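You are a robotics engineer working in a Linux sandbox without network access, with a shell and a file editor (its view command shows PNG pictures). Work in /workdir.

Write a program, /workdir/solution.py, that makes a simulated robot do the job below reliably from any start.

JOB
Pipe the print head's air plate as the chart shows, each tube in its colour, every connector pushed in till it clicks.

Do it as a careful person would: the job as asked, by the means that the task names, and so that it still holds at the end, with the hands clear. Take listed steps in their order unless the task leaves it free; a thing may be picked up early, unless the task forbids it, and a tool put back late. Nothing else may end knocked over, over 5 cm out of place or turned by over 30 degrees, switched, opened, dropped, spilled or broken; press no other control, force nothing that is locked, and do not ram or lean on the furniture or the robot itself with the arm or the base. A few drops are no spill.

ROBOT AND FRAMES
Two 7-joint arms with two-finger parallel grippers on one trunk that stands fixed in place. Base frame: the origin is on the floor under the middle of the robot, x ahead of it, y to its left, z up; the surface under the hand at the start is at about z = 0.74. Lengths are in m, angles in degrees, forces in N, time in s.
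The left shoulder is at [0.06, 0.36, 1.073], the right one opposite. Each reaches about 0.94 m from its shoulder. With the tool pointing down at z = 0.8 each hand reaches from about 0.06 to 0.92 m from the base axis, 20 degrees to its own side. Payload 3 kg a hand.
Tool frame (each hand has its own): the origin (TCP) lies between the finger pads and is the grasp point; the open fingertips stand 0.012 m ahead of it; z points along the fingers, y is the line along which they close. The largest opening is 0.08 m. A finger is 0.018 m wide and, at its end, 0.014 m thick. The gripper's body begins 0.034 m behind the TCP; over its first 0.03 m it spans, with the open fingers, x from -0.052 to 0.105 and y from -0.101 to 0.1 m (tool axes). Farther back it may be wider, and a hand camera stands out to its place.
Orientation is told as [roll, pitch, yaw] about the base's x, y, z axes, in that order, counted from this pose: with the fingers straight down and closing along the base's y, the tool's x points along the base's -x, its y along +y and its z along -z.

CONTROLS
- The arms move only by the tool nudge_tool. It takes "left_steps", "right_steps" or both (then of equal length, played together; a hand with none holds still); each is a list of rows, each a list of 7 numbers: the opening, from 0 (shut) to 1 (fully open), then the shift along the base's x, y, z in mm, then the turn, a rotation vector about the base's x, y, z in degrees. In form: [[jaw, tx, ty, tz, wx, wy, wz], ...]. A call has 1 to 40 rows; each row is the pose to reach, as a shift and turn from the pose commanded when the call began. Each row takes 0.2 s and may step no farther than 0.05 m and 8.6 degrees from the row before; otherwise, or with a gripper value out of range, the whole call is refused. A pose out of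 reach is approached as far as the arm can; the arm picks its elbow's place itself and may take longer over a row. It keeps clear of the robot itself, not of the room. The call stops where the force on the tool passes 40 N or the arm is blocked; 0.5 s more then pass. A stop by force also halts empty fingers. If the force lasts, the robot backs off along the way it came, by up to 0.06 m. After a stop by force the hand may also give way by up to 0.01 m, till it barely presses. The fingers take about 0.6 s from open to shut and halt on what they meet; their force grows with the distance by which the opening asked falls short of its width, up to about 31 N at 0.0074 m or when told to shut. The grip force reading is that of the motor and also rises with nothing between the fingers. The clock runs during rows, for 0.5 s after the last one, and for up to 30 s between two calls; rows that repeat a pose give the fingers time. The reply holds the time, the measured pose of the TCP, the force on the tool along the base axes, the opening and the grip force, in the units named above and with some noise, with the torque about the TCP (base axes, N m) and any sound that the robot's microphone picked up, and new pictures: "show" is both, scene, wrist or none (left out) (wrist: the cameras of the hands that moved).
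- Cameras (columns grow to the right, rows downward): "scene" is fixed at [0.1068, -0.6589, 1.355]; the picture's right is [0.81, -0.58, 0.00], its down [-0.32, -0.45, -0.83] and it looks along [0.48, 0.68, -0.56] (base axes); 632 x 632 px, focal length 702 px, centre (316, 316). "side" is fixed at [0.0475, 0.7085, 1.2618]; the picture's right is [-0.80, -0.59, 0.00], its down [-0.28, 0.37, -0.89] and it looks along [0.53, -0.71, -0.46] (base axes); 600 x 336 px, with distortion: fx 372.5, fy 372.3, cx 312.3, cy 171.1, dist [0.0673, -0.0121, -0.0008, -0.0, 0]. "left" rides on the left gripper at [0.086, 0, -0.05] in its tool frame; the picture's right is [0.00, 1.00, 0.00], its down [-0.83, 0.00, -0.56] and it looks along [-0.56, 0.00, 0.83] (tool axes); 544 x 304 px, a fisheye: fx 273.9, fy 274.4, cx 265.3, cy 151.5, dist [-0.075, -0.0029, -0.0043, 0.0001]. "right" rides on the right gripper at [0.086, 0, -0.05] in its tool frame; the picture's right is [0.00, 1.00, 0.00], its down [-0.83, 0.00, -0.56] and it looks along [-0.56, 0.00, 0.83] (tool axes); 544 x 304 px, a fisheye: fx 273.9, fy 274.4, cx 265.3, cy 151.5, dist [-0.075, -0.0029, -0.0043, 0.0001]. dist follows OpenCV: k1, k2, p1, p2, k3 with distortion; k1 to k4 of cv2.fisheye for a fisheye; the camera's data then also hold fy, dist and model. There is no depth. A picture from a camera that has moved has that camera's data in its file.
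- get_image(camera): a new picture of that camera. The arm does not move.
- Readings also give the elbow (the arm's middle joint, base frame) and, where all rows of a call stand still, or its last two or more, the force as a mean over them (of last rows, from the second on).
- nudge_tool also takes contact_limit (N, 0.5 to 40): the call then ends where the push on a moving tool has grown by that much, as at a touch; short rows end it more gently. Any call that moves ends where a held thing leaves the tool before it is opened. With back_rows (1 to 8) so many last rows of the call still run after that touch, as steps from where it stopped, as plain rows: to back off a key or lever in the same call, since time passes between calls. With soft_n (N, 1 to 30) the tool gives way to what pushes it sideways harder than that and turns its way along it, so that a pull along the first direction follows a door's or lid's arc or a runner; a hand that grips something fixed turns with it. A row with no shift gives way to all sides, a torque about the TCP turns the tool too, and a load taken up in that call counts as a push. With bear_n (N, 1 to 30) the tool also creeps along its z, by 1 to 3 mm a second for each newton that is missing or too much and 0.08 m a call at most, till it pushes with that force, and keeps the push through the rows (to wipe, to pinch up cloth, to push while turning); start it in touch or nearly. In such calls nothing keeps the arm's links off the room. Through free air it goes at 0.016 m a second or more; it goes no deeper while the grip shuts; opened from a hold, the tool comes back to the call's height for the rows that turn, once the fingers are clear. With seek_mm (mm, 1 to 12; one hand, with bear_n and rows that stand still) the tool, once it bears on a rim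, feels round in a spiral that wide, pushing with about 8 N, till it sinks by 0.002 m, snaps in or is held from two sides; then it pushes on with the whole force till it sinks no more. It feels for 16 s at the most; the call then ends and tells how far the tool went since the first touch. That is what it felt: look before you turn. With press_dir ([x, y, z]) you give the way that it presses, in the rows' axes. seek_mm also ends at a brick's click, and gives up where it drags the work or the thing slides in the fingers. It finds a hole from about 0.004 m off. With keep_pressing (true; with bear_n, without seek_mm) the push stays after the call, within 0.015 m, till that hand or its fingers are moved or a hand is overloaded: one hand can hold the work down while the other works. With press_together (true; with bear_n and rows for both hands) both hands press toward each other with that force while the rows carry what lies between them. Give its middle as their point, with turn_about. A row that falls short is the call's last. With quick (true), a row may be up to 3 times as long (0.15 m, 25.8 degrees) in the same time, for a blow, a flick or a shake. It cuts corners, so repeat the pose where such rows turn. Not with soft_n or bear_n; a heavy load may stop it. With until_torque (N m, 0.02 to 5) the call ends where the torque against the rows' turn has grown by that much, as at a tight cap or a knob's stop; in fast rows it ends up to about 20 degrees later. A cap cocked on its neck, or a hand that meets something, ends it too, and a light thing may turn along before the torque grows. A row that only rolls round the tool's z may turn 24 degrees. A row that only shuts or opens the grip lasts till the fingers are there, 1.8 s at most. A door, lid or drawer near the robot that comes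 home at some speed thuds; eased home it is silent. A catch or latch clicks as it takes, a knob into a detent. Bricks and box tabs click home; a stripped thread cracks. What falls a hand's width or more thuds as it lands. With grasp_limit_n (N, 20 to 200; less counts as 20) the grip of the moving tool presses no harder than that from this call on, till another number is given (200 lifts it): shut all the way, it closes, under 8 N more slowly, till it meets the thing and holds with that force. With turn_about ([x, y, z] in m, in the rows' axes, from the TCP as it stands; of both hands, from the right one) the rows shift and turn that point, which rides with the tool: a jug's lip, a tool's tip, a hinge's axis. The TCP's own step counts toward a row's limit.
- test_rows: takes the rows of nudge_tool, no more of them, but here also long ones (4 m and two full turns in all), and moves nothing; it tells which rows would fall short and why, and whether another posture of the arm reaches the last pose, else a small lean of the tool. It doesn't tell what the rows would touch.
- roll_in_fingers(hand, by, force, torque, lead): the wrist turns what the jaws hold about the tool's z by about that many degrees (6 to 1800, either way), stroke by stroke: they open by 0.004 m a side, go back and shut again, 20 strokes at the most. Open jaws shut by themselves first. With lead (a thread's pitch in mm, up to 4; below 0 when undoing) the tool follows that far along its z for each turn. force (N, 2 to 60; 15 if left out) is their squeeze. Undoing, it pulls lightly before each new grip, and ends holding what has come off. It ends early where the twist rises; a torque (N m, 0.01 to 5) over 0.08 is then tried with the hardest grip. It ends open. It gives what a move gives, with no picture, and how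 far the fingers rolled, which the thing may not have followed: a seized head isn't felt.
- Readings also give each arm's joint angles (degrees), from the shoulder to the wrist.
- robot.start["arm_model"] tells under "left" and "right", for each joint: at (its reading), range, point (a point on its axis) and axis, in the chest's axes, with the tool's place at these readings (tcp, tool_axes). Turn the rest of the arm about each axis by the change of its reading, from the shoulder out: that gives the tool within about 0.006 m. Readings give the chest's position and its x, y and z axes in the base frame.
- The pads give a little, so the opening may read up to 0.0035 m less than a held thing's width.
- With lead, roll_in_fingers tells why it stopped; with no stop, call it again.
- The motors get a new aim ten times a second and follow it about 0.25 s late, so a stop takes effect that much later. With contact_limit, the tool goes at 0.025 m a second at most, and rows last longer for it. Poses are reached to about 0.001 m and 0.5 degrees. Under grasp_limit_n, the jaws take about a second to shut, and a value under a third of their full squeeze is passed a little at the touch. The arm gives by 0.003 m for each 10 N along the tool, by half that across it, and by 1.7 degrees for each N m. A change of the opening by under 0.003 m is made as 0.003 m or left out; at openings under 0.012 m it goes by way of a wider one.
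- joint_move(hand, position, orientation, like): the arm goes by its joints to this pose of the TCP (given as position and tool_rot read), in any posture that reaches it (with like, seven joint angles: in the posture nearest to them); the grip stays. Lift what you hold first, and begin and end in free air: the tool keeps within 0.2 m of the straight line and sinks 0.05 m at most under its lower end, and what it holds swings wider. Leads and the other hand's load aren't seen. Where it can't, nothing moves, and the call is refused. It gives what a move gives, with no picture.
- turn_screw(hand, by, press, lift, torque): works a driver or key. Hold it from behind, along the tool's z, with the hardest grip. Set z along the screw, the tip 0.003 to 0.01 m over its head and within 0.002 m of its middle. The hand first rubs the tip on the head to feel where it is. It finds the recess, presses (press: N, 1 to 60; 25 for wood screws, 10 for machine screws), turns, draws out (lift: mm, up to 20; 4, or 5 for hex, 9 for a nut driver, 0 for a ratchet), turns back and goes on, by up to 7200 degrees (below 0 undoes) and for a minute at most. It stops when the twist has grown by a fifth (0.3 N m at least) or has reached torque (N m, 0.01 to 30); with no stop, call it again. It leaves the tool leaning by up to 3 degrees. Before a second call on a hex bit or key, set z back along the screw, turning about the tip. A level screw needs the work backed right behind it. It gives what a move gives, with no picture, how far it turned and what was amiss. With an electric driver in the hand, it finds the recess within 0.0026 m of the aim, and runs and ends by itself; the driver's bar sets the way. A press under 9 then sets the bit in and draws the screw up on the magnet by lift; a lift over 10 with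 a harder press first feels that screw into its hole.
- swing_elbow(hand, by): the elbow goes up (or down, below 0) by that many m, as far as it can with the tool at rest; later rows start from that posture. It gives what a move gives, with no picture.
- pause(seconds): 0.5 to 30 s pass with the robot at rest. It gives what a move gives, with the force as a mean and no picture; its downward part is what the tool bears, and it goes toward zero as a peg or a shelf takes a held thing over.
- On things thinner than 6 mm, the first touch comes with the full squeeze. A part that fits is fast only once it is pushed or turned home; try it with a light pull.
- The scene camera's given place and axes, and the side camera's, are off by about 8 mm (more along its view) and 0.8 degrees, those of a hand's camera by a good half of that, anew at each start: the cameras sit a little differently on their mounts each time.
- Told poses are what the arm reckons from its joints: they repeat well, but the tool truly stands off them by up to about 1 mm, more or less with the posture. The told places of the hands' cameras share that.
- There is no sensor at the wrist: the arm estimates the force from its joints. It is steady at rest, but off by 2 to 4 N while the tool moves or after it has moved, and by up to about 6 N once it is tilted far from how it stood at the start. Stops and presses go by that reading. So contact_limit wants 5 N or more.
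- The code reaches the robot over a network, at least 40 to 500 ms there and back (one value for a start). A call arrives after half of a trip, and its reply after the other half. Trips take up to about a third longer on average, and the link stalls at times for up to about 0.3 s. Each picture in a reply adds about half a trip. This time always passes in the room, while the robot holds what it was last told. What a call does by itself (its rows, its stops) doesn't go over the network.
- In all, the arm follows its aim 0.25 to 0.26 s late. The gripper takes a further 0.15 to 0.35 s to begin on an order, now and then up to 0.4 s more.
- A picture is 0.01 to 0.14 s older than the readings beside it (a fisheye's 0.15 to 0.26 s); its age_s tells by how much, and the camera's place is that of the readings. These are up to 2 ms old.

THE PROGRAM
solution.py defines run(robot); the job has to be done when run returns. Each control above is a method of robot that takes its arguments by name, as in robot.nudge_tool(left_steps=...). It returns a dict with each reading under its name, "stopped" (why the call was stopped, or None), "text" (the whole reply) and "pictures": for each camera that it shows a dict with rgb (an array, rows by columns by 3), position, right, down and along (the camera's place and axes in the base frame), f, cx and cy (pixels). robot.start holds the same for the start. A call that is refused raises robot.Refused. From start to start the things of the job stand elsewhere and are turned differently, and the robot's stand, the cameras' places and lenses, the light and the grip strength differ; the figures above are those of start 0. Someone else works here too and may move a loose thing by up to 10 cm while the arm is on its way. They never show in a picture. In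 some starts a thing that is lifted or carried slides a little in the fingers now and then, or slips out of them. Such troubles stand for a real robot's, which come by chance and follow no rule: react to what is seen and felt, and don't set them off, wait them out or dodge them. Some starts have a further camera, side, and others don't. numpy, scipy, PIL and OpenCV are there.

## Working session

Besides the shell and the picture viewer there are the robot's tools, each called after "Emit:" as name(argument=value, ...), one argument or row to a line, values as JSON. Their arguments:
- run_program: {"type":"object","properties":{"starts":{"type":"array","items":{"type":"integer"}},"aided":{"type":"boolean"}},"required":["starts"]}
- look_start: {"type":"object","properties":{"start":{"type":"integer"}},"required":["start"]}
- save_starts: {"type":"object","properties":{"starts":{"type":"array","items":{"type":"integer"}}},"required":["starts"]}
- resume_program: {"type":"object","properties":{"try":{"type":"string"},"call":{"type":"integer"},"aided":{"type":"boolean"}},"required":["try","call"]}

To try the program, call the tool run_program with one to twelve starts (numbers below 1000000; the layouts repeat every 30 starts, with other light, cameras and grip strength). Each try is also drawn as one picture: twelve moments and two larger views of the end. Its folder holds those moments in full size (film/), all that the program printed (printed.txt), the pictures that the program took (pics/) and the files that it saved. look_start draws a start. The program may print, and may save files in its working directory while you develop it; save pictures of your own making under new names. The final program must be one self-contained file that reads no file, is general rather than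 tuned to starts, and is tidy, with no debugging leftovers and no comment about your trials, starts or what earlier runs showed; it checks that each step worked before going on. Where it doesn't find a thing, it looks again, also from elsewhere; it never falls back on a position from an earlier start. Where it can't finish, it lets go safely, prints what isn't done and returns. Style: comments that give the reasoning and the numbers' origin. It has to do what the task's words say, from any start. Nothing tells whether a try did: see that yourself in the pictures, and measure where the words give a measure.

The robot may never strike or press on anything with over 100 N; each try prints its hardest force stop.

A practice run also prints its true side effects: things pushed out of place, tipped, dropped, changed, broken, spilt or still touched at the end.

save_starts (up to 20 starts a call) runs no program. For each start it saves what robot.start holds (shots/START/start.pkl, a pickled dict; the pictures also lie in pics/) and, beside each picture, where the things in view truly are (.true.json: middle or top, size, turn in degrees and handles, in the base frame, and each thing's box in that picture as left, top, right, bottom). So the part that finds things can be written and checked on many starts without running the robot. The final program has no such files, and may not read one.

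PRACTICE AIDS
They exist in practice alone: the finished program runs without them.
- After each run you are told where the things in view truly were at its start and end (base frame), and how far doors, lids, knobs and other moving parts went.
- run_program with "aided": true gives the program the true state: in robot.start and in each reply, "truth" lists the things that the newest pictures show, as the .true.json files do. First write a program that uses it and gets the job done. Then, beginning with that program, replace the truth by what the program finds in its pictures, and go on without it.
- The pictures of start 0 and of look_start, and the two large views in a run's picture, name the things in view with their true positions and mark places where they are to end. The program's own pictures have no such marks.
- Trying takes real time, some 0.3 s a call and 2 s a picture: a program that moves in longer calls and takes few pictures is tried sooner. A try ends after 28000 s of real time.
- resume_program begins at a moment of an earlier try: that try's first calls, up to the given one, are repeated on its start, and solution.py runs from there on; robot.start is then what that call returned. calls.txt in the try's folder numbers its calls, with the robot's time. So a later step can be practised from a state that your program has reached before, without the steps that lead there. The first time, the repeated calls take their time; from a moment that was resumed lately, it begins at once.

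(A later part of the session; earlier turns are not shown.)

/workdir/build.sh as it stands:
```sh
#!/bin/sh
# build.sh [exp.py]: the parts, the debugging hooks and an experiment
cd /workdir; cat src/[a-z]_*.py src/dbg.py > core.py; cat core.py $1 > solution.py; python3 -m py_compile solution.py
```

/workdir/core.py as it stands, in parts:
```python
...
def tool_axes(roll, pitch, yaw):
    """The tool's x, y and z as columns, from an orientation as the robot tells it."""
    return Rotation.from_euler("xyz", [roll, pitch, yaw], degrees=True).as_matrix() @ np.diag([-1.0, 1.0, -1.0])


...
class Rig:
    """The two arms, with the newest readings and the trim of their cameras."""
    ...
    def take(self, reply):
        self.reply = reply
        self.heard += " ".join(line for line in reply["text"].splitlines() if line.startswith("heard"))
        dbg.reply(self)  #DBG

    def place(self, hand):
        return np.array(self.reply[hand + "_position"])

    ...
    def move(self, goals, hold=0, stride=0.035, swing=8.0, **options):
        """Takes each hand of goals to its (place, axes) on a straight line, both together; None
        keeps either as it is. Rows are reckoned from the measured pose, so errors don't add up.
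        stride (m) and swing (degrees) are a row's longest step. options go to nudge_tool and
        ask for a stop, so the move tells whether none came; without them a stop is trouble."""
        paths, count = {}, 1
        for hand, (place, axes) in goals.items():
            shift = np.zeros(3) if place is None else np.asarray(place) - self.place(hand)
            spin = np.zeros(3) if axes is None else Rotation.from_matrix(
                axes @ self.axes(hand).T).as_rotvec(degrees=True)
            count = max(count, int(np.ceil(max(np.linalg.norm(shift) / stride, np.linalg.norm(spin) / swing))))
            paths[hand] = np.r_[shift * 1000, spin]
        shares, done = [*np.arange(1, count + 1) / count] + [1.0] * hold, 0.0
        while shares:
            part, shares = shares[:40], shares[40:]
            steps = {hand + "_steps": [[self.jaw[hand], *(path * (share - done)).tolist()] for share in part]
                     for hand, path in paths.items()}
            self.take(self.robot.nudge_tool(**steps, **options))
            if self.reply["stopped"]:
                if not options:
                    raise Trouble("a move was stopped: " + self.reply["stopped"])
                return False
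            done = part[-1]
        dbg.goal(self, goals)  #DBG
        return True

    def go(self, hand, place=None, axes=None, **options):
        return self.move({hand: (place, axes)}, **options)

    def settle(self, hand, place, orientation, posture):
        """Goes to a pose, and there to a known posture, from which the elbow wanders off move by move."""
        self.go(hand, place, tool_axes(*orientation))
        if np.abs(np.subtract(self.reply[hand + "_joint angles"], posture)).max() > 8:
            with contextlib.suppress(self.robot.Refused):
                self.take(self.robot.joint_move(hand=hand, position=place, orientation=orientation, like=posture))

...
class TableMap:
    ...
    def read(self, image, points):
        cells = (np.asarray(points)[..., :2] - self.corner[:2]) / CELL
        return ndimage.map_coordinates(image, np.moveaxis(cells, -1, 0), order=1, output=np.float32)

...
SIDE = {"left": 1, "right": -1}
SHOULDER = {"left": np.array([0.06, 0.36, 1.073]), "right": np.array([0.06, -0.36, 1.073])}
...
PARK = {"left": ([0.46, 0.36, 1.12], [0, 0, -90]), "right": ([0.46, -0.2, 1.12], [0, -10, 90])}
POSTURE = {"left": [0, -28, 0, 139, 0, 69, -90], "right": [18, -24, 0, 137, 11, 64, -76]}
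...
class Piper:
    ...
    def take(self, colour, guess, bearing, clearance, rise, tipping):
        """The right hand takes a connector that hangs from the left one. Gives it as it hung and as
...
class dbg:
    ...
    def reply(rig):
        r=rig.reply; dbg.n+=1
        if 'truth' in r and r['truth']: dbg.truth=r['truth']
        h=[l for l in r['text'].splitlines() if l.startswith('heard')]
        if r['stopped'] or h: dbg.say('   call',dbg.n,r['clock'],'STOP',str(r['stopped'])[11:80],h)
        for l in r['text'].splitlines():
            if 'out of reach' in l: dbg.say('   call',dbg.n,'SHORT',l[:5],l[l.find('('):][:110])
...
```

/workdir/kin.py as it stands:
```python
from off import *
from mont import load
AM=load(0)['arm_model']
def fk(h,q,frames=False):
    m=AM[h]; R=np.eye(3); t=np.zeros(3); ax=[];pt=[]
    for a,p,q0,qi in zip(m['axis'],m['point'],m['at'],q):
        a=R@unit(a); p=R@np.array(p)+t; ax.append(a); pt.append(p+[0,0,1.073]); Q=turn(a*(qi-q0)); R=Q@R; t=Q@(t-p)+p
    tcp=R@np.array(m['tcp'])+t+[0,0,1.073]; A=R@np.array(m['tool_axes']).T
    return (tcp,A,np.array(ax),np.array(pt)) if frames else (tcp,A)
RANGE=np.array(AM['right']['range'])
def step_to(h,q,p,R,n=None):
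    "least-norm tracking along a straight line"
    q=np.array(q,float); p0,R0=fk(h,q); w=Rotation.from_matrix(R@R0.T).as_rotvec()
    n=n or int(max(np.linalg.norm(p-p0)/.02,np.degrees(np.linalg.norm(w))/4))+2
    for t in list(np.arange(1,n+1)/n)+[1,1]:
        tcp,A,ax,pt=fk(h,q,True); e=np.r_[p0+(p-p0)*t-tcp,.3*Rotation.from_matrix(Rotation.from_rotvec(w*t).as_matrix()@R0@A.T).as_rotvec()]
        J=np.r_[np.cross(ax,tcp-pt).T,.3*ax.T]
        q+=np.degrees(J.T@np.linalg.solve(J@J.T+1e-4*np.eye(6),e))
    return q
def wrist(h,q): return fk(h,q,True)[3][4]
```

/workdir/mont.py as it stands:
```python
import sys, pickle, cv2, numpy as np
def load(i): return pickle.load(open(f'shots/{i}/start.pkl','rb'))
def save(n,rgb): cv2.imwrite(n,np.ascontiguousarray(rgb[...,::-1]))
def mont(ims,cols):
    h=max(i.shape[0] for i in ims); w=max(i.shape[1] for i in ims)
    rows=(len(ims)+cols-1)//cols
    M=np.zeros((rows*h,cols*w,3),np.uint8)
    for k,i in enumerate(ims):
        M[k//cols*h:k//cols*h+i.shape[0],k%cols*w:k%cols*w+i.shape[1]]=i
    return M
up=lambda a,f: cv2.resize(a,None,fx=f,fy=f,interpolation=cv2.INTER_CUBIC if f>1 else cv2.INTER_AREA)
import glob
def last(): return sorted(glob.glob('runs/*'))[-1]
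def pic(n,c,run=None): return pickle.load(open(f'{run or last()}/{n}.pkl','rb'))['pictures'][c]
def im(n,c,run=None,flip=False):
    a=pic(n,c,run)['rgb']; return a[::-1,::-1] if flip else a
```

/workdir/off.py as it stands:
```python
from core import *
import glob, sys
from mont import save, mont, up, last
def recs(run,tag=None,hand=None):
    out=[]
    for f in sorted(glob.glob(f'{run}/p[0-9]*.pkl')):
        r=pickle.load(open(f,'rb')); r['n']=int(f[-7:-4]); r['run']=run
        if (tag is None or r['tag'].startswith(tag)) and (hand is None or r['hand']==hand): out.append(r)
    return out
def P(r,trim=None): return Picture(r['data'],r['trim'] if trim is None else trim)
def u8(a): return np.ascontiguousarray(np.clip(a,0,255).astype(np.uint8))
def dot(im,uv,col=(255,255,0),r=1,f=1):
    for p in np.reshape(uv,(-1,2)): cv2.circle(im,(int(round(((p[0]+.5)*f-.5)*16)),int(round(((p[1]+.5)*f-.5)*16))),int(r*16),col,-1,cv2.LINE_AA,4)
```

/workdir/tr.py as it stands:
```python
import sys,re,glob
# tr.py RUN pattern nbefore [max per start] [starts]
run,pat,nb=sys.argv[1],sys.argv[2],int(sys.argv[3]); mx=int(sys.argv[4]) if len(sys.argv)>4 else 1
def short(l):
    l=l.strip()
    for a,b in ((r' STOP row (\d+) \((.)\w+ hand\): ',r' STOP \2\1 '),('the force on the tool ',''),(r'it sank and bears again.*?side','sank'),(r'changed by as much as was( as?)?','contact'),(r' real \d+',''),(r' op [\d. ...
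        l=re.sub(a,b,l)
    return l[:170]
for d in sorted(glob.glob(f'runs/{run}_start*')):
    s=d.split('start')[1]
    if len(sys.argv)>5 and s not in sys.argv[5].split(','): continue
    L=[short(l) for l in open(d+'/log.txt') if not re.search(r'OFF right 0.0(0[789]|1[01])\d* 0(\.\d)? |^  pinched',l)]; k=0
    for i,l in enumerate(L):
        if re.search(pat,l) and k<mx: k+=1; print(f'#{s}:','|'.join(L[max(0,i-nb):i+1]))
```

View /workdir/v/a.png

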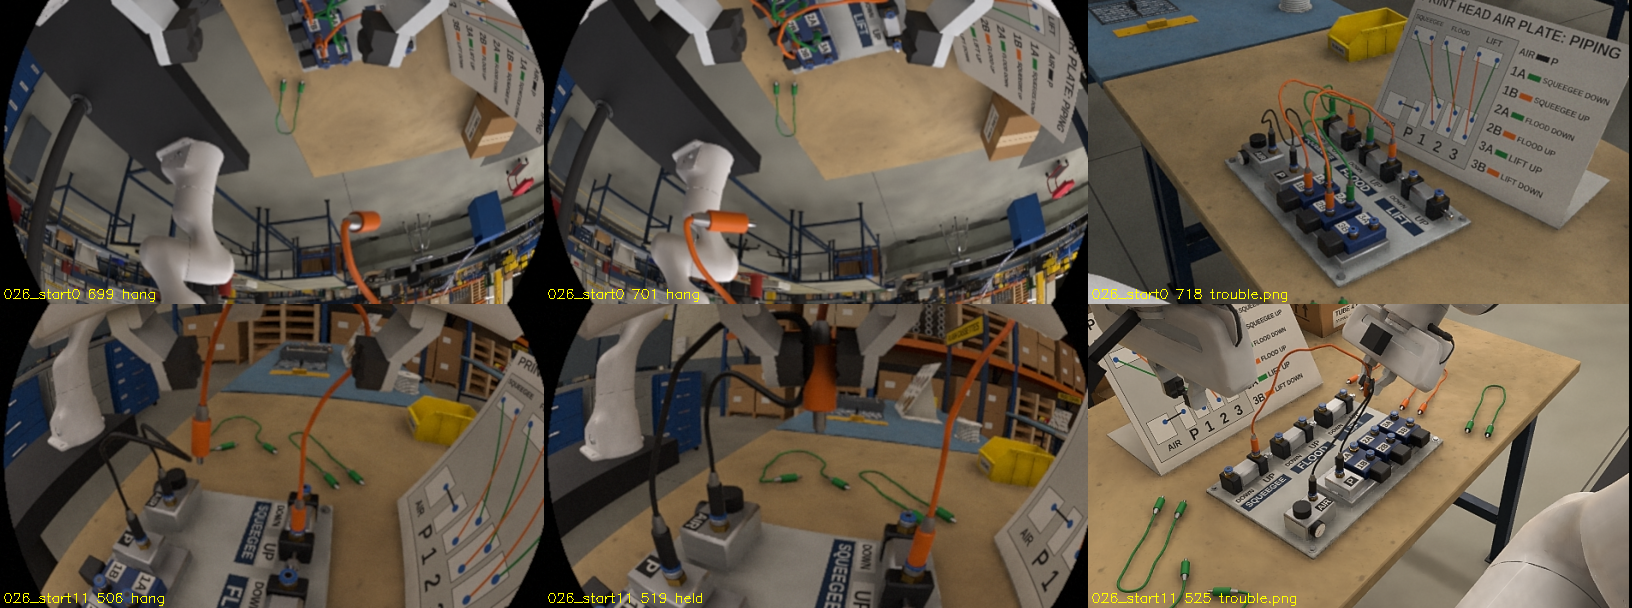

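```bash
cd /workdir && cat dry.py; ls shots | tr '\n' ' '; python3 - <<'E'
import json,glob,numpy as np
for s in range(30):
    T={}
    for f in glob.glob(f'shots/{s}/**/*.true.json',recursive=True):
        d=json.load(open(f)); d=d if isinstance(d,list) else d.get('things',d)
        for t in d: T[(t['name'],tuple(t['centre']))]=t
    tubes=[k for k in T if 'air tube' in k[0]]; con=[k for k in T if 'connector' in k[0]]; o=[]
    for n,c in tubes:
        c=np.array(c[:2]); sh=np.array([.06,.36*np.sign(c[1])]); cs=sorted([np.array(k[1][:2]) for k in con if k[0].split()[0]==n.split()[0]],key=lambda p:abs(np.linalg.norm(p-c)-.105))[:2]
        if len(cs)<2: continue
        u=c-np.mean(cs,0); u/=np.linalg.norm(u); L=.118 if c[1]>0 else .083
        d=sorted(np.linalg.norm(p+u*L-sh) for p in cs)
        if d[0]<.32: o.append(f"{n[0]}{'L' if c[1]>0 else 'R'} {d[0]:.2f}/{d[1]:.2f}")
    if o: print(s,*o,end=' | ')
E
grep -h "best left black\|best right" runs/02[126]_start*/log.txt | python3 -c "
import sys,re,numpy as np
d=[]
for l in sys.stdin:
    m=re.search(r'\[(.*?),(.*?),',l)
    if m: d.append(round(float(np.hypot(float(m[1])-.06,abs(float(m[2]))-.36)),3))
print(sorted(set(d))[:14])"
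```

```text
from kin import *
import core
def hand_spheres(op):
    S=[]
    for s in (1,-1):
        S+=[(0,s*(op/2+8),4,10),(0,s*(op/2+12),-10,11),(0,s*(op/2+18),-26,13)]
    S+=[(0,y,z,23) for y in range(-78,79,13) for z in (-60,-78)]
    S+=[(-40,y,z,13) for y in(-5,5) for z in (-50,-60,-70)]+[(98,0,-64,20)]+[(x,0,-98+(x-35)*.5,7) for x in (40,55,70,85)]
    S+=[(0,0,z,45) for z in range(-135,-251,-19)]+[(-48,-48,-128,22),(-35,-35,-130,24)]
    return np.array(S,float)/1000
def arm_spheres(h,q,op):
    tcp,A,ax,pt=fk(h,q,True); S=hand_spheres(op*1000); out=[np.c_[tcp+S[:,:3]@A.T,S[:,3]]]
    w=pt[4]; out.append([[*(w+ax[5]*t),.058] for t in(-.035,0,.035)]); out.append([[*(w-ax[4]*t*np.sign(ax[4]@(w-pt[3]))),.06] for t in np.arange(.05,.39,.05)])
    return np.concatenate(out)
def gap(a,b):
    D=np.linalg.norm(a[:,None,:3]-b[None,:,:3],axis=-1)-a[:,None,3]-b[None,:,3]; i,j=np.unravel_index(D.argmin(),D.shape); return D.min(),i,j
_t=np.linspace(0,1,16)[:,None]
def fore(q):
    a,b=(fk(h,q[h],True)[3] for h in('left','right'))
    return np.linalg.norm((a[3]+_t*(a[4]-a[3]))[:,None]-(b[3]+_t*(b[4]-b[3]))[None],axis=-1).min()
class DryRig:
    def __init__(s,start):
        s.q={h:np.array(start[h+'_joint angles'],float) for h in('left','right')}; s.jaw={'left':1,'right':1}; s.op={'left':.08,'right':.08}; s.heard=''; s.log=[]; s.trim={}; s.reply={}; s.n=0
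    def place(s,h): return fk(h,s.q[h])[0]
    def axes(s,h): return fk(h,s.q[h])[1]
    def opening(s,h): return s.op[h]
    def move(s,goals,hold=0,stride=0,swing=0,**k):
        if 'seek_mm' in k: s.heard+='snap'
        P0={h:fk(h,s.q[h]) for h in goals}; G={h:(P0[h][0] if p is None else np.array(p,float),P0[h][1] if R is None else R) for h,(p,R) in goals.items()}
        W={h:Rotation.from_matrix(G[h][1]@P0[h][1].T).as_rotvec() for h in G}
        n=int(max(max(np.linalg.norm(G[h][0]-P0[h][0])/.03,np.degrees(np.linalg.norm(W[h]))/6) for h in G))+1
        f=sys._getframe(1)
        while f.f_code.co_name in('go','set_jaw','stem_to','park','<listcomp>'): f=f.f_back
        where=f'{f.f_code.co_name}:{f.f_lineno}'
        for h in G:
            if s.jaw[h]>0: s.op[h]=s.jaw[h]*.08
        for t in np.arange(1,n+1)/n:
            for h in G: s.q[h]=step_to(h,s.q[h],P0[h][0]+(G[h][0]-P0[h][0])*t,Rotation.from_rotvec(W[h]*t).as_matrix()@P0[h][1],1)
            L,Rr=(arm_spheres(h,s.q[h],s.op[h]) for h in('left','right'))
            s.log.append((where,dbg.tube,gap(L,Rr),{h:s.q[h].copy() for h in G},{h:np.linalg.norm(s.place(h)-G[h][0]) if t==1 else 0 for h in G},fore(s.q)))
        return True
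    def go(s,hand,place=None,axes=None,**k): return s.move({hand:(place,axes)},**k)
    def set_jaw(s,h,o): s.jaw[h]=o/.08; s.op[h]=o if o else (.012 if sys._getframe(1).f_code.co_name=='take' else .0027)
    def settle(s,h,p,o,q): s.go(h,p,tool_axes(*o)); s.q[h]=step_to(h,q,*fk(h,s.q[h]))
    def wait(s,t): pass
    def raise_elbow(s,h): pass
    def look(s,h): return None
core.spot_tube=lambda p,c,g:g
for n in("say","state","scene","held","leans"): setattr(dbg,n,lambda *a:None)
core.Piper.in_hand=lambda s,c,h,p=None:h
HK=1
core.tube_offset=lambda *a:np.zeros(3)
core.TableMap=lambda *a:None; core.find_collar=lambda *a:None

def swivel(h,deg):
    q=step_to(h,[0,-30,0,140,0,70,-90 if h=='left' else -80],np.array(PARK[h][0]),PARK[h][1])
    def ang(q):
        pt=fk(h,q,True)[3]; a=unit(pt[4]-pt[0]); e=pt[3]-pt[0]; side=unit(np.cross(UP,a))*(1 if h=='left' else -1); return np.degrees(np.arctan2(e@side,e@np.cross(a,np.cross(UP,a))/np.linalg.norm(np.cross(UP,a))))
    for _ in range(300):
        d=deg-ang(q)
        if abs(d)<.3: break
        tcp,A,ax,pt=fk(h,q,True); n=np.linalg.svd(np.r_[np.cross(ax,tcp-pt).T,ax.T])[2][-1]
        n*=np.sign((ang(q+n*.1)-ang(q))*d); q=step_to(h,q+n*min(abs(d),3),np.array(PARK[h][0]),PARK[h][1],1)
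    return q.round().astype(int).tolist()
def dry(mid,which=range(7)):
    p=Piper.__new__(Piper); p.rig=DryRig({h+'_joint angles':POSTURE[h] for h in POSTURE}); p.plate=Plate([*mid,COLLAR_TOP],0); p.seated={}; p.origin={}; dbg.tube=''
    def bp(T,plate,hand,colour,fe,failed):
        if hand=='left' and k>=4: return None
        return plate.at(0,.33 if hand=='left' else -.27),-90,None,fe[HK]
    core.best_pinch=bp; core.spot_connector=lambda pics,c,g,r:(g,1); core.fit_any_tilt=lambda pics,c,g:(g,1)
    for k in which: dbg.tube=CHART[k][2]; p.pipe(*CHART[k])
    return p.rig.log
CORNERS=((.47,.035),(.63,.035),(.47,-.17),(.63,-.17))
def report(which=range(7),corners=CORNERS,gapmin=.015,qmin=8,foremin=.235):
    bad={}
    for ci,mid in enumerate(corners):
      for where,tube,(g,i,j),q,e,ff in dry(mid,which):
        tube=f'{ci}:{tube}'; fn=where
        if g<gapmin: bad.setdefault((fn,'gap'),[]).append((round(g*1000),tube,int(i),int(j)))
        if ff<foremin: bad.setdefault((fn,'fore'),[]).append((round(ff*1000),tube))
        for h in q:
            RG=np.array(AM[h]['range']); m=np.minimum(q[h]-RG[:,0],RG[:,1]-q[h])
            if m.min()<qmin: bad.setdefault((fn,f'{h} q{m.argmin()+1}'),[]).append((round(m.min()),tube))
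            if e[h]>.002: bad.setdefault((fn,f'{h} reach'),[]).append((-round(e[h]*1000),tube))
    for k,v in bad.items(): print(' ',*k,min(v),' '.join(sorted({x[1] for x in v})))
if __name__=='__main__':
    for l,r in ((0,0),(15,-10),(30,0)):
        POSTURE['left'],POSTURE['right']=swivel('left',l),swivel('right',r); print('==',l,r,POSTURE); report((0,1,2,4,6))
0 1 10 11 12 13 14 15 16 17 18 19 2 20 21 22 23 24 25 26 27 28 29 3 4 5 6 7 8 9 0 bL 0.31/0.35 gR 0.31/0.34 | 1 bL 0.31/0.35 | 2 bL 0.30/0.34 | 4 bL 0.30/0.34 | 6 gR 0.30/0.33 | 8 bL 0.29/0.33 | 9 bL 0.28/0.31 | 11 bL 0.29/0.33 | 12 bL 0.27/0.29 | 13 bL 0.25/0.29 gR 0.29/0.32 | 15 bL 0.28/0.31 gR 0.29/0.33 | 17 bL 0.26/0.30 gR 0.30/0.34 | 21 bL 0.29/0.32 gR 0.32/0.36 | 25 bL 0.28/0.32 gR 0.23/0.27 | 26 bL 0.31/0.35 | 27 bL 0.30/0.32 | 28 bL 0.29/0.33 gR 0.27/0.31 | [0.247, 0.271, 0.28, 0.281, 0.282, 0.283, 0.289, 0.304, 0.313, 0.314, 0.32, 0.33, 0.331, 0.334]
```

```bash
cd /workdir && python3 - <<'E'
import re,glob,numpy as np
seen=set()
for f in sorted(glob.glob('runs/0[12]*_start*/log.txt')):
    L=open(f).read().split('\n')
    for i,l in enumerate(L):
        m=re.search(r'best (\w+) (\w+) [\d.-]+ \[(.*?),(.*?),.*?\] ([\d.-]+)',l)
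        if m:
            d=np.hypot(float(m[3])-.06,abs(float(m[4]))-.36); key=(f.split('/')[1][9:],m[1],round(d,2))
            if d<.315 and key not in seen:
                seen.add(key); p=next((x for x in L[i:i+14] if 'pinched' in x),''); mm=re.search(m[1][0]+r' (\[.*?\]) \[.*?\] op ([\d.]+) q (\[.*?\])',p)
                print(f.split('/')[1],m[1],round(d,3),m[5][:4],mm and mm.groups())
E
cat kin.py | head -40
```

```text
021_start1 left 0.314 -101 ('[0.358,0.266,0.752]', '0.0022', '[18,18,1,167,4,-4,-87]')
021_start2 left 0.304 -104 ('[0.354,0.281,0.752]', '0.0027', '[14,17,3,168,8,-6,-96]')
023_start15 left 0.281 -102 ('[0.292,0.202,0.753]', '0.0026', '[-56,-45,119,162,100,39,-132]')
026_start13 left 0.247 -81. ('[0.31,0.332,0.773]', '0.0', '[-57,-76,111,170,108,73,-129]')
026_start13 left 0.289 -78. ('[0.347,0.338,0.752]', '0.0029', '[-84,-48,118,161,101,42,-138]')
026_start13 right 0.289 -57. ('[0.344,-0.408,0.753]', '0.0029', '[-101,-45,120,161,100,38,-17]')
026_start15 left 0.29 -101 ('[0.338,0.281,0.752]', '0.0026', '[-75,-46,119,161,99,40,-149]')
026_start25 left 0.281 -93. ('[0.341,0.375,0.823]', '0.0', '[52,-10,-70,174,-46,14,-66]')
026_start25 right 0.271 -95. ('[0.33,-0.358,0.752]', '0.0024', '[-92,-41,122,163,101,34,30]')
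from off import *
from mont import load
AM=load(0)['arm_model']
def fk(h,q,frames=False):
    m=AM[h]; R=np.eye(3); t=np.zeros(3); ax=[];pt=[]
    for a,p,q0,qi in zip(m['axis'],m['point'],m['at'],q):
        a=R@unit(a); p=R@np.array(p)+t; ax.append(a); pt.append(p+[0,0,1.073]); Q=turn(a*(qi-q0)); R=Q@R; t=Q@(t-p)+p
    tcp=R@np.array(m['tcp'])+t+[0,0,1.073]; A=R@np.array(m['tool_axes']).T
    return (tcp,A,np.array(ax),np.array(pt)) if frames else (tcp,A)
RANGE=np.array(AM['right']['range'])
def step_to(h,q,p,R,n=None):
    "least-norm tracking along a straight line"
    q=np.array(q,float); p0,R0=fk(h,q); w=Rotation.from_matrix(R@R0.T).as_rotvec()
    n=n or int(max(np.linalg.norm(p-p0)/.02,np.degrees(np.linalg.norm(w))/4))+2
    for t in list(np.arange(1,n+1)/n)+[1,1]:
        tcp,A,ax,pt=fk(h,q,True); e=np.r_[p0+(p-p0)*t-tcp,.3*Rotation.from_matrix(Rotation.from_rotvec(w*t).as_matrix()@R0@A.T).as_rotvec()]
        J=np.r_[np.cross(ax,tcp-pt).T,.3*ax.T]
        q+=np.degrees(J.T@np.linalg.solve(J@J.T+1e-4*np.eye(6),e))
    return q
def wrist(h,q): return fk(h,q,True)[3][4]
```

```bash
cd /workdir && grep -h "SHORT" -A1 runs/026_start{0,1,3,7,11,13,15,19,22}/log.txt | grep -v "^--" | sed 's/^ *call //; s/(row [0-9]*: the arm //; s/short by//; s/ degrees)//' | cut -c1-105 | awk '{printf "%s | ", $0} NR%2==0{print ""}' | head -40; grep -c . runs/026_start25/log.txt; python3 tr.py 026 'TROUBLE' 0 9 25,7
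```

```text
559 SHORT right is stretched;  0.0 m and 5.0 | 559 OFF right 0 5.3 [32,38,-5,32,5,105,-21] | 
159 SHORT right 1 |   elbow 159 [-63.0,10.0,78.0,137.0,38.0,55.0,-126.0]  | 
249 SHORT right 1 |   elbow 249 [-18.0,-17.0,42.0,155.0,83.0,41.0,-119.0]  | 
523 SHORT right would meet the robot's body;  0.0 m and 0.0 |    held 523 [9.1,-4.0] tip [1.5,2.4,-6.3]   op 0.0119 | 
537 SHORT left  is stretched;  0.013 m and 5.0 | 537 OFF left 0.0539 20.4 [49,49,-19,29,13,93,-48] | 
7 SHORT right is stretched;  0.014 m and 5.0 | 7 OFF right 0.0149 4.8 [33,71,11,26,3,104,34] | 
193 SHORT left  (row 14: joint 1 at its end (1 is at the shoulder);  0.001 m and 4.0 | 193 OFF left 0 4.0 [164,-50,-96,37,-60,116,-28] | 
216 SHORT left  is stretched;  0.007 m and 1.0 | 216 OFF left 0.0467 9.7 [-3,47,8,27,-6,106,-60] | 
529 SHORT left  is stretched;  0.005 m and 8.0 | 529 OFF left 0.0092 15.8 [33,45,-25,29,19,100,-63] | 
109 SHORT right 1 |   elbow 109 [-22.0,14.0,46.0,116.0,32.0,59.0,-109.0]  | 
216 SHORT right 1 |   elbow 216 [-25.0,19.0,34.0,118.0,32.0,64.0,-126.0]  | 
294 SHORT right 1 |   elbow 294 [-73.0,6.0,86.0,142.0,63.0,35.0,-116.0]  | 
345 SHORT right 1 |   elbow 345 [-16.0,20.0,35.0,113.0,32.0,28.0,-71.0]  | 
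456 SHORT right 1 |   elbow 456 [-22.0,17.0,34.0,115.0,37.0,32.0,-79.0]  | 
564 SHORT right 1 |   elbow 564 [-32.0,16.0,38.0,116.0,36.0,36.0,-84.0]  | 
840 SHORT right 1 |   elbow 840 [-41.0,17.0,41.0,115.0,35.0,39.0,-87.0]  | 
870 SHORT right 1 |   elbow 870 [-51.0,15.0,45.0,126.0,36.0,58.0,-124.0]  | 
370 SHORT right is stretched;  0.008 m and 10.0 | 370 OFF right 0.0305 33.1 [32,63,24,25,22,110,-46] | 
371 SHORT right is stretched;  0.008 m and 4.0 | 371 OFF right 0.0657 32.7 [32,64,24,24,22,110,-45] | 
394 SHORT right is stretched;  0.002 m and 3.0 | 394 OFF right 0.0316 34.6 [31,62,28,27,17,108,-45] | 
395 SHORT right is stretched;  0.009 m and 5.0 | 395 OFF right 0.0667 34.2 [30,62,30,29,16,107,-45] | 
418 SHORT right is stretched;  0.004 m and 4.0 | 418 OFF right 0.0336 35.8 [29,63,37,27,8,107,-43] | 
419 SHORT right is stretched;  0.009 m and 5.0 | 419 OFF right 0.0678 35.3 [28,62,38,30,8,107,-43] | 
442 SHORT right is stretched;  0.002 m and 3.0 | 442 OFF right 0.0322 34.6 [29,65,41,25,4,109,-42] | 
443 SHORT right is stretched;  0.008 m and 4.0 | 443 OFF right 0.0663 33.9 [29,65,41,25,5,109,-42] | 
448 SHORT right is stretched;  0.003 m and 0.0 | 448 OFF right 0.0216 0 [26,64,45,31,2,106,-42] | 
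27 SHORT left  (row 6: joint 2, 4 at its end (1 is at the shoulder);  0.032 m and 0.0 | 27 OFF left 0.0632 0.4 [-50,-99,76,174,77,100,-126] | 
28 SHORT left  (row 2: joint 2, 4 at its end (1 is at the shoulder);  0.012 m and 0.0 | 28 OFF left 0.1126 0.7 [-51,-99,79,174,80,100,-126] | 
30 SHORT left  (row 3: joint 2, 4 at its end (1 is at the shoulder);  0.006 m and 0.0 | 30 OFF left 0.1452 0.7 [-50,-99,82,174,82,100,-125] | 
31 SHORT left  (row 19: joint 2, 4 at its end (1 is at the shoulder);  0.004 m and 0.0 | 34 OFF left 0.0245 1.2 [-57,-76,111,170,108,74,-129] | 
37 SHORT left  (row 3: joint 4 at its end (1 is at the shoulder);  0.012 m and 0.0 | 37 OFF left 0.2489 0 [-52,-68,94,174,90,68,-126] | 
172 SHORT right 1 |   elbow 172 [-32.0,-4.0,54.0,142.0,55.0,58.0,-131.0]  | 
470 SHORT right 1 |   elbow 470 [4.0,-20.0,18.0,162.0,75.0,44.0,-123.0]  | 
709 SHORT right 1 |   elbow 709 [-41.0,-18.0,47.0,153.0,65.0,63.0,-135.0]  | 
253 SHORT right can't take that pose from this posture;  0.0 m and 3.0 | 254 456.9 STOP row 3 (right hand): the force on the tool changed by as much as was a [] | 
55 SHORT left  would meet the other arm;  0.004 m and 0.0 | 55 OFF right 0.0067 0.3 [13,20,17,134,56,39,-135] | 
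121 SHORT right 1 |   elbow 121 [-14.0,13.0,48.0,125.0,31.0,15.0,-57.0]  | 
151 SHORT right 1 |   elbow 151 [-76.0,10.0,85.0,138.0,35.0,58.0,-129.0]  | 
200 SHORT right 1 |   elbow 200 [-27.0,8.0,55.0,129.0,43.0,20.0,-71.0]  | 
230 SHORT right 1 |   elbow 230 [-120.0,22.0,137.0,160.0,58.0,24.0,-111.0]  | 
404
#25: TROUBLE the black tube could not be picked up
#25: TROUBLE the black tube could not be picked up
#25: TROUBLE the black tube could not be picked up
#25: TROUBLE the black tube could not be picked up
#7: TROUBLE the stem did not find AIR
#7: TROUBLE a connector does not click
#7: TROUBLE no orange connector hangs where it should
#7: TROUBLE no orange connector hangs where it should
#7: TROUBLE no orange connector hangs where it should
```

```bash
cd /workdir && python3 - <<'E'
import re,glob,numpy as np
R={0:[],1:[]}
for f in sorted(glob.glob('runs/026_start*/log.txt')):
    L=open(f).read().split('\n')
    for i,l in enumerate(L):
        m=re.match(r'\s*port (.*) \d \[',l)
        if m:
            second=len(m[1])<3 and m[1]!='AIR'
            h=next(re.search(r'held \d+ \[(.*?),(.*?)\]',x) for x in L[i::-1] if re.search(r'held \d+ \[',x))
            R[int(second)].append((float(h[1]),float(h[2]),m[1] in('AIR','P')))
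for k in R:
    a=np.array(R[k])
    for b in (0,1): print(k,'black' if b else 'col',(a[:,2]==b).sum(),np.percentile(a[a[:,2]==b,:2],[0,10,50,90,100],axis=0).T.round(1).tolist())
E
grep -h "held none" runs/026_start*/log.txt | cut -c1-80
```

```text
0 col 53 [[5.1, 6.9, 8.9, 10.1, 10.9], [-7.2, -6.2, -5.1, -3.3, -1.0]]
0 black 10 [[7.7, 8.1, 8.4, 9.1, 9.2], [-4.4, -4.0, -3.1, -0.2, 0.1]]
1 col 42 [[5.8, 6.3, 8.0, 9.5, 10.7], [-6.7, -6.3, -4.8, -3.6, -3.2]]
1 black 9 [[7.1, 7.3, 8.8, 9.8, 10.0], [-5.2, -5.2, -5.1, -4.4, -4.4]]
   held none 149  op 0.0
   held none 158  op 0.0
   held none 167  op 0.0
   held none 272  op 0.0
   held none 281  op 0.0
   held none 290  op 0.0
   held none 299  op 0.0
   held none 509 true [-4.7, 20.9, -7.3] tilt 16 op 0.0027
   held none 85 true [-13.5, 18.7, -5.8] tilt 14 op 0.0
```

```bash
cd /workdir && for s in 0 1 3 7 11 13 15 19 22; do echo -n "$s: "; grep -h LEAN runs/026_start$s/log.txt | grep -o "[a-z]* .*" | sed 's/.*LEAN [0-9]* //' | grep -o "^[a-z]\|P:[-0-9/]*" | tr -d '\n' ; echo; done; grep -h "LEAN.*done" runs/026_start{1,3}/log.txt | tail -9 | cut -c1-110; python3 - <<'E'
import cv2,numpy as np,glob
from mont import *
ims=[cv2.imread(sorted(glob.glob(f'runs/026_start{s}/s*_lean.png'))[0])[...,::-1] for s in (0,3,11,13,19,22)]
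save('v/a.png',mont([np.ascontiguousarray(i[130:480,90:540]) for i in ims],3))
E
```

```text
0: dP:-23/112pP:-16/58dP:-24/75pP:-5/28dP:-11/39pP:-10/39dP:-11/39pP:-11/39dP:-11/39pP:-11/39dP:-11/39
1: dP:-25/114pP:-9/39dP:-15/49pP:-11/47dP:-13/47pP:-12/47dP:-13/47pP:-13/47dP:-13/47pP:-13/47dP:-13/47pP:-13/47dP:-13/47
3: dP:-20/125pP:21/133dP:-10/128pP:5/83dP:-14/111pP:-12/108dP:-19/115pP:-18/113dP:-19/114pP:-19/114dP:-19/114pP:-19/114dP:-19/114
7: dP:-21/114pP:10/133dP:-12/123pP:19/141dP:-1/135pP:9/106dP:-5/125pP:-4/103dP:-4/126pP:-5/125dP:-5/125
11: dP:-23/112
13: dP:-20/92pP:-11/38dP:-16/71pP:-13/28dP:-16/54pP:-17/40dP:-15/59pP:-15/55dP:-15/56pP:-15/56dP:-15/56
15: dP:-24/107pP:18/129dP:-14/120pP:11/135
19: dP:-20/128pP:22/137dP:-11/130pP:15/144
22: dP:-20/123pP:21/132dP:-7/130pP:14/141
  LEAN 601 done 1A:37/87 1B:40/88 2A:48/72 2B:47/69 P:-13/47
  LEAN 711 done 1A:38/85 1B:40/88 2A:49/72 2B:47/69 3A:49/79 P:-13/47
  LEAN 92 done P:-20/125
  LEAN 278 done 1A:31/93 P:-10/128
  LEAN 353 done 1A:28/87 1B:37/93 P:-14/111
  LEAN 428 done 1A:7/66 1B:40/87 2A:42/87 P:-19/115
  LEAN 592 done 1A:13/65 1B:41/82 2A:43/84 2B:45/70 P:-19/114
  LEAN 699 done 1A:10/56 1B:41/82 2A:44/80 2B:48/66 P:-19/114
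  LEAN 811 done 1A:10/56 1B:41/82 2A:44/80 2B:48/66 3A:46/89 P:-19/114
```

View /workdir/v/a.png

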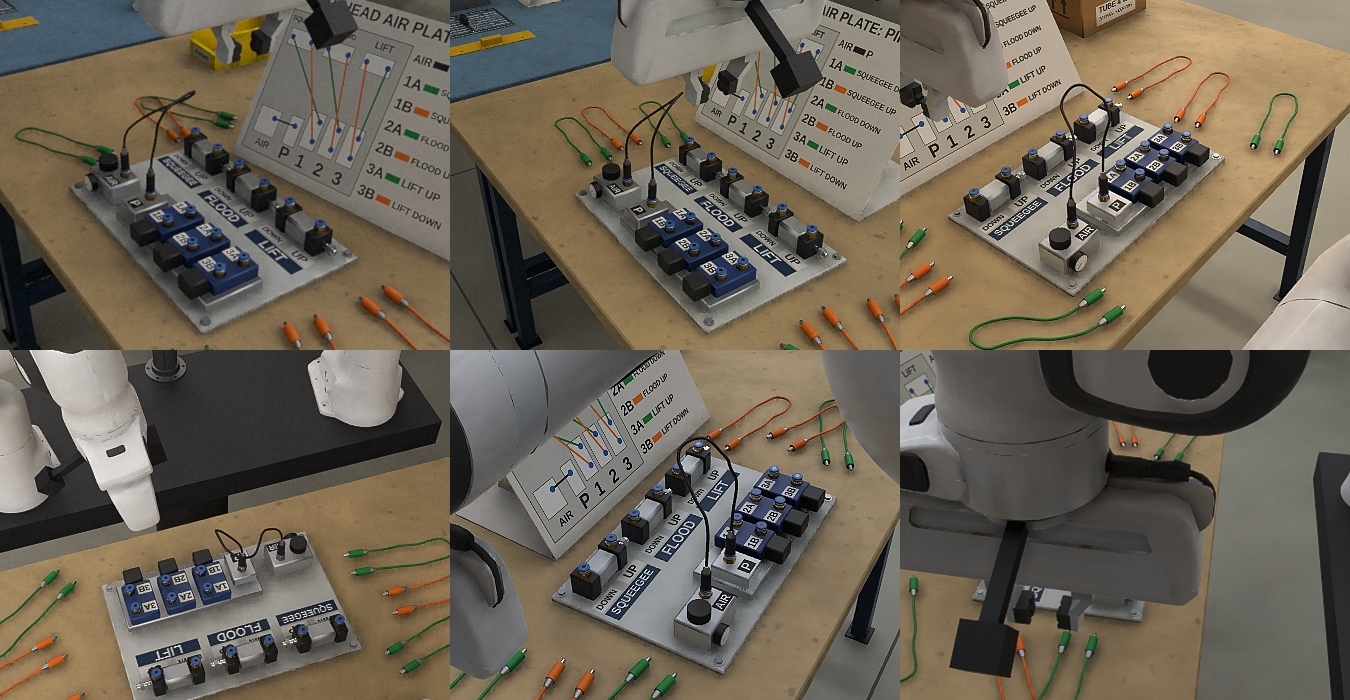

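```bash
cd /workdir && python3 - <<'E'
from kin import *
print(RANGE.round().tolist())
for h,q in (('left',[-84,-48,118,161,101,42,-138]),('right',[-92,-41,122,163,101,34,30])):
    p,R=fk(h,q); print(h,p.round(3))
    for z in (.86,.95,1.08):
        q2=step_to(h,q,np.r_[p[:2],z],R); print(z,q2.round(),fk(h,q2,True)[3][3].round(2))
    for d in (.25,.22):
        q2=step_to(h,q,np.r_[.06+d,p[1:]],R); print(d,q2.round(),fk(h,q2,True)[3][3].round(2))
E
cp -r src src_c6; cat > exp.py <<'E'
def run(robot):
    rig=Rig(robot)
    for hand,yaw,x in (('left',-94,.34),('right',-95,.30)):
        p=np.array([x,.37*SIDE[hand],1.08]); ax=tool_axes(0,0,yaw)
        rig.settle(hand,*PARK[hand],POSTURE[hand]); rig.go(hand,p,tool_axes(0,0,-50*SIDE[hand])); rig.go(hand,axes=ax)
        q=lambda t:print(t,rig.place(hand),np.round(rig.reply[hand+'_joint angles']),rig.reply[hand+'_elbow'],rig.reply['clock'])
        q('at')
        rig.take(robot.swing_elbow(hand=hand,by=-.12)); q('swung')
        for z in (.95,.86,.8,.765): rig.go(hand,[*p[:2],z],ax,stride=.015); q(z)
        rig.go(hand,[*p[:2],1.15],ax,stride=.025); q('up'); rig.go(hand,axes=tool_axes(0,0,-50*SIDE[hand])); q('neutral')
        rig.settle(hand,*PARK[hand],POSTURE[hand]); q('park')
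E
./build.sh exp.py
```

```text
[[-164.0, 164.0], [-99.0, 99.0], [-164.0, 164.0], [6.0, 174.0], [-164.0, 164.0], [-33.0, 179.0], [-209.0, 119.0]]
left [0.35  0.333 0.752]
0.86 [ -55.  -45.   80.  170.   72.   47. -120.] [0.   0.14 1.31]
0.95 [ -44.  -59.   59.  169.   55.   65. -113.] [-0.07  0.13  1.27]
1.08 [ -46.  -67.   41.  157.   38.   85. -110.] [-0.08  0.13  1.25]
0.25 [ -79.  -45.  119.  166.  106.   40. -140.] [0.08 0.1  1.27]
0.22 [ -74.  -42.  120.  170.  111.   39. -141.] [0.06 0.11 1.28]
right [ 0.331 -0.359  0.751]
0.86 [-51. -39.  73. 174.  66.  41.  54.] [ 0.01 -0.17  1.33]
0.95 [-42. -59.  53. 172.  50.  64.  61.] [-0.08 -0.15  1.28]
1.08 [-46. -68.  37. 159.  33.  84.  63.] [-0.09 -0.13  1.25]
0.25 [-90. -40. 123. 166. 104.  33.  28.] [ 0.13 -0.12  1.29]
0.22 [-86. -38. 124. 170. 110.  32.  26.] [ 0.11 -0.13  1.3 ]
```

Emit:
run_program(
  starts=[25],
)

```text
start 25: the program ran to its end; ended at 53 s after 26 calls; force stops 0; side effects: none; picture: runs/034_start25/film.png
truly, at the start (base frame, m): black air tube middle [0.358, 0.367, 0.744]; black tube connector middle [0.317, 0.26, 0.746], turned 166.0 degrees; black tube connector middle [0.359, 0.275, 0.746], turned 159.0 degrees; green air tube middle [0.699, 0.309, 0.743]; green tube connector middle [0.626, 0.234, 0.746], turned -14.0 degrees; green tube connector middle [0.659, 0.212, 0.746], turned 136.0 degrees; orange air tube middle [0.494, 0.352, 0.743]; orange tube connector middle [0.486, 0.248, 0.746], turned 34.0 degrees; orange tube connector middle [0.525, 0.252, 0.746], turned 34.0 degrees; green air tube middle [0.305, -0.372, 0.743]; green tube connector middle [0.315, -0.268, 0.746], turned 12.0 degrees; green tube connector middle [0.354, -0.28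, 0.746], turned 152.0 degrees; orange air tube middle [0.447, -0.368, 0.743]; orange tube connector middle [0.442, -0.263, 0.746], turned 95.0 degrees; orange tube connector middle [0.482, -0.269, 0.746], turned 10.0 degrees; green air tube middle [0.407, 0.328, 0.744]
truly, at the end (base frame, m): black air tube middle [0.358, 0.367, 0.744]; black tube connector middle [0.317, 0.26, 0.746], turned 166.0 degrees; black tube connector middle [0.359, 0.275, 0.746], turned 159.0 degrees; green air tube middle [0.699, 0.309, 0.743]; green tube connector middle [0.626, 0.234, 0.746], turned -14.0 degrees; green tube connector middle [0.659, 0.212, 0.746], turned 136.0 degrees; orange air tube middle [0.494, 0.352, 0.743]; orange tube connector middle [0.486, 0.248, 0.746], turned 34.0 degrees; orange tube connector middle [0.525, 0.252, 0.746], turned 34.0 degrees; green air tube middle [0.305, -0.372, 0.743]; green tube connector middle [0.315, -0.268, 0.746], turned 12.0 degrees; green tube connector middle [0.354, -0.28, 0.746], turned 152.0 degrees; orange air tube middle [0.447, -0.368, 0.743]; orange tube connector middle [0.442, -0.263, 0.746], turned 95.0 degrees; orange tube connector middle [0.482, -0.269, 0.746], turned 10.0 degrees; green air tube middle [0.407, 0.328, 0.744]
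at [0.3403 0.3697 1.0798] [  2. -52.  -4. 161.  -3.  71. -93.] [-0.1369, 0.3741, 1.333] 7.9
swung [0.3408 0.3705 1.0798] [ 55. -74. -44. 157. -41.  91. -54.] [-0.056, 0.629, 1.2171] 9.9
0.95 [0.339  0.3696 0.9498] [ 51. -70. -63. 169. -60.  75. -52.] [-0.0589, 0.627, 1.2179] 12.3
0.86 [0.3405 0.3704 0.8602] [ 44. -28. -63. 174. -54.  32. -62.] [0.0271, 0.4949, 1.3691] 14.8
0.8 [0.3401 0.3698 0.8333] [ 49. -16. -67. 174. -51.  19. -62.] [0.081, 0.451, 1.3861] 16.1
0.765 [0.34   0.3701 0.8324] [ 49. -15. -67. 174. -50.  18. -62.] [0.083, 0.4491, 1.386] 16.9
up [0.3404 0.3696 1.1505] [ 42. -62. -29. 149. -26.  90. -67.] [-0.0961, 0.554, 1.2852] 20.1
neutral [0.3406 0.37   1.1505] [ 29. -57. -22. 150. -18.  86. -32.] [-0.119, 0.4951, 1.3099] 21.9
park [0.4605 0.36   1.12  ] [  0. -28.  -0. 140.   0.  68. -90.] [-0.016, 0.3599, 1.3911] 25.9
at [ 0.2995 -0.3699  1.0789] [-40. -71.  30. 163.  28.  86.  63.] [-0.1251, -0.151, 1.2432] 36.4
swung [ 0.3    -0.3695  1.0795] [-68. -91.  43. 160.  45. 106.  40.] [-0.0052, -0.045, 1.1271] 37.9
0.95 [ 0.2999 -0.3702  0.9502] [-59. -99.  68. 174.  69. 101.  42.] [-0.0369, -0.049, 1.0539] 40.3
0.86 [ 0.3017 -0.3705  0.944 ] [-59. -99.  70. 174.  71. 101.  42.] [-0.035, -0.0479, 1.053] 41.1
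0.8 [ 0.3031 -0.3703  0.9374] [-60. -99.  72. 174.  73. 101.  42.] [-0.0331, -0.0478, 1.0512] 42.0
0.765 [ 0.3047 -0.3706  0.9306] [-59. -99.  74. 174.  74. 101.  42.] [-0.033, -0.0479, 1.047] 42.8
up [ 0.2999 -0.3707  1.1508] [-66. -81.  34. 150.  35. 106.  45.] [-0.0189, -0.065, 1.1901] 45.2
neutral [ 0.2998 -0.3698  1.1501] [-21. -63.  13. 154.  11.  88. -66.] [-0.16, -0.254, 1.29] 49.6
park [ 0.4601 -0.1999  1.1201] [ 18. -24.   0. 137.  10.  64. -76.] [0.008, -0.3769, 1.3949] 53.2
```

```bash
cd /workdir && cat > exp.py <<'E'
def run(robot):
    rig=Rig(robot)
    for hand,yaw,x,y in (('left',-94,.34,.37),('left',-104,.30,.26),('right',-95,.33,.36),('right',-60,.31,.40),('left',-80,.365,.36)):
        p=np.array([x,y*SIDE[hand],1.08]); ax=tool_axes(0,0,yaw)
        rig.settle(hand,*PARK[hand],POSTURE[hand]); rig.go(hand,p,tool_axes(0,0,-50*SIDE[hand])); rig.go(hand,axes=ax)
        q=lambda t:print(t,rig.place(hand)[2].round(3),np.round(rig.reply[hand+'_joint angles']).astype(int).tolist(),end='')
        rig.settle(hand,p.tolist(),[0,0,yaw],[-46,-67,41,157,38,85,rig.reply[hand+'_joint angles'][6]-20]); q(f'{hand} {np.linalg.norm((p-SHOULDER[hand])[:2]):.3f}')
        for z in (.86,.8,.765): rig.go(hand,[*p[:2],z],ax,stride=.025); q('')
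        rig.go(hand,[*p[:2],1.15],ax,stride=.025); q(' up'); rig.go(hand,axes=tool_axes(0,0,-50*SIDE[hand])); q(''); print()
        rig.settle(hand,*PARK[hand],POSTURE[hand])
E
./build.sh exp.py
```

```text
(no output)
```

Emit:
resume_program(
  try="034_start25",
  call=26,
)

```text
start 25: the program ran to its end; ended at 169 s after 60 calls; force stops 0; side effects: none; picture: runs/035_start25/film.png
truly, at the start (base frame, m): black air tube middle [0.358, 0.367, 0.744]; black tube connector middle [0.317, 0.26, 0.746], turned 166.0 degrees; black tube connector middle [0.359, 0.275, 0.746], turned 159.0 degrees; green air tube middle [0.699, 0.309, 0.743]; green tube connector middle [0.626, 0.234, 0.746], turned -14.0 degrees; green tube connector middle [0.659, 0.212, 0.746], turned 136.0 degrees; orange air tube middle [0.494, 0.352, 0.743]; orange tube connector middle [0.486, 0.248, 0.746], turned 34.0 degrees; orange tube connector middle [0.525, 0.252, 0.746], turned 34.0 degrees; green air tube middle [0.305, -0.372, 0.743]; green tube connector middle [0.315, -0.268, 0.746], turned 12.0 degrees; green tube connector middle [0.354, -0.28, 0.746], turned 152.0 degrees; orange air tube middle [0.447, -0.368, 0.743]; orange tube connector middle [0.442, -0.263, 0.746], turned 95.0 degrees; orange tube connector middle [0.482, -0.269, 0.746], turned 10.0 degrees; green air tube middle [0.407, 0.328, 0.744]
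truly, at the end (base frame, m): black air tube middle [0.358, 0.367, 0.744]; black tube connector middle [0.317, 0.26, 0.746], turned 166.0 degrees; black tube connector middle [0.359, 0.275, 0.746], turned 159.0 degrees; green air tube middle [0.699, 0.309, 0.743]; green tube connector middle [0.626, 0.234, 0.746], turned -14.0 degrees; green tube connector middle [0.659, 0.212, 0.746], turned 136.0 degrees; orange air tube middle [0.494, 0.352, 0.743]; orange tube connector middle [0.486, 0.248, 0.746], turned 34.0 degrees; orange tube connector middle [0.525, 0.252, 0.746], turned 34.0 degrees; green air tube middle [0.305, -0.372, 0.743]; green tube connector middle [0.315, -0.268, 0.746], turned 12.0 degrees; green tube connector middle [0.354, -0.28, 0.746], turned 152.0 degrees; orange air tube middle [0.447, -0.368, 0.743]; orange tube connector middle [0.442, -0.263, 0.746], turned 95.0 degrees; orange tube connector middle [0.482, -0.269, 0.746], turned 10.0 degrees; green air tube middle [0.407, 0.328, 0.744]
left 0.280 1.08 [-42, -62, 33, 159, 29, 80, -124] 0.86 [-48, -28, 64, 174, 54, 31, -131] 0.8 [-82, -31, 104, 167, 83, 31, -152] 0.765 [-94, -37, 119, 163, 95, 32, -159] up 1.15 [-52, -65, 32, 148, 29, 93, -130] 1.15 [-64, -73, 37, 147, 36, 99, -95]
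left 0.260 1.08 [-33, -78, 41, 159, 40, 94, -124] 0.86 [-34, -83, 90, 174, 89, 83, -132] 0.8 [-38, -80, 105, 171, 103, 78, -134] 0.765 [-42, -79, 113, 169, 111, 75, -135] up 1.15 [-42, -78, 36, 149, 36, 104, -128] 1.15 [-50, -84, 38, 148, 40, 109, -80]
right 0.270 1.08 [-56, -75, 42, 158, 40, 92, 54] 0.86 [-57, -59, 84, 172, 79, 60, 46] 0.8 [-70, -55, 102, 169, 94, 54, 39] 0.765 [-77, -56, 112, 166, 102, 52, 35] up 1.15 [-58, -72, 35, 149, 33, 98, 55] 1.15 [-16, -56, 11, 152, 9, 84, -61]
right 0.253 1.08 [-52, -71, 34, 162, 32, 86, 18] 0.897 [-66, -99, 84, 174, 84, 99, 0] 0.885 [-66, -99, 87, 174, 88, 99, 1] 0.765 [-74, -76, 113, 170, 111, 72, -4] up 0.831 [-68, -64, 93, 174, 90, 64, -1] 0.831 [-68, -63, 93, 174, 90, 63, -111]
left 0.305 1.08 [-44, -58, 37, 156, 31, 78, -109] 0.859 [-52, -23, 66, 170, 49, 29, -113] 0.801 [-121, -7, 133, 169, 39, 8, -107] 0.764 [-134, -19, 152, 161, 76, 9, -137] up 1.152 [-41, -56, 29, 147, 24, 86, -105] 1.151 [-48, -59, 33, 146, 28, 89, -80]
```

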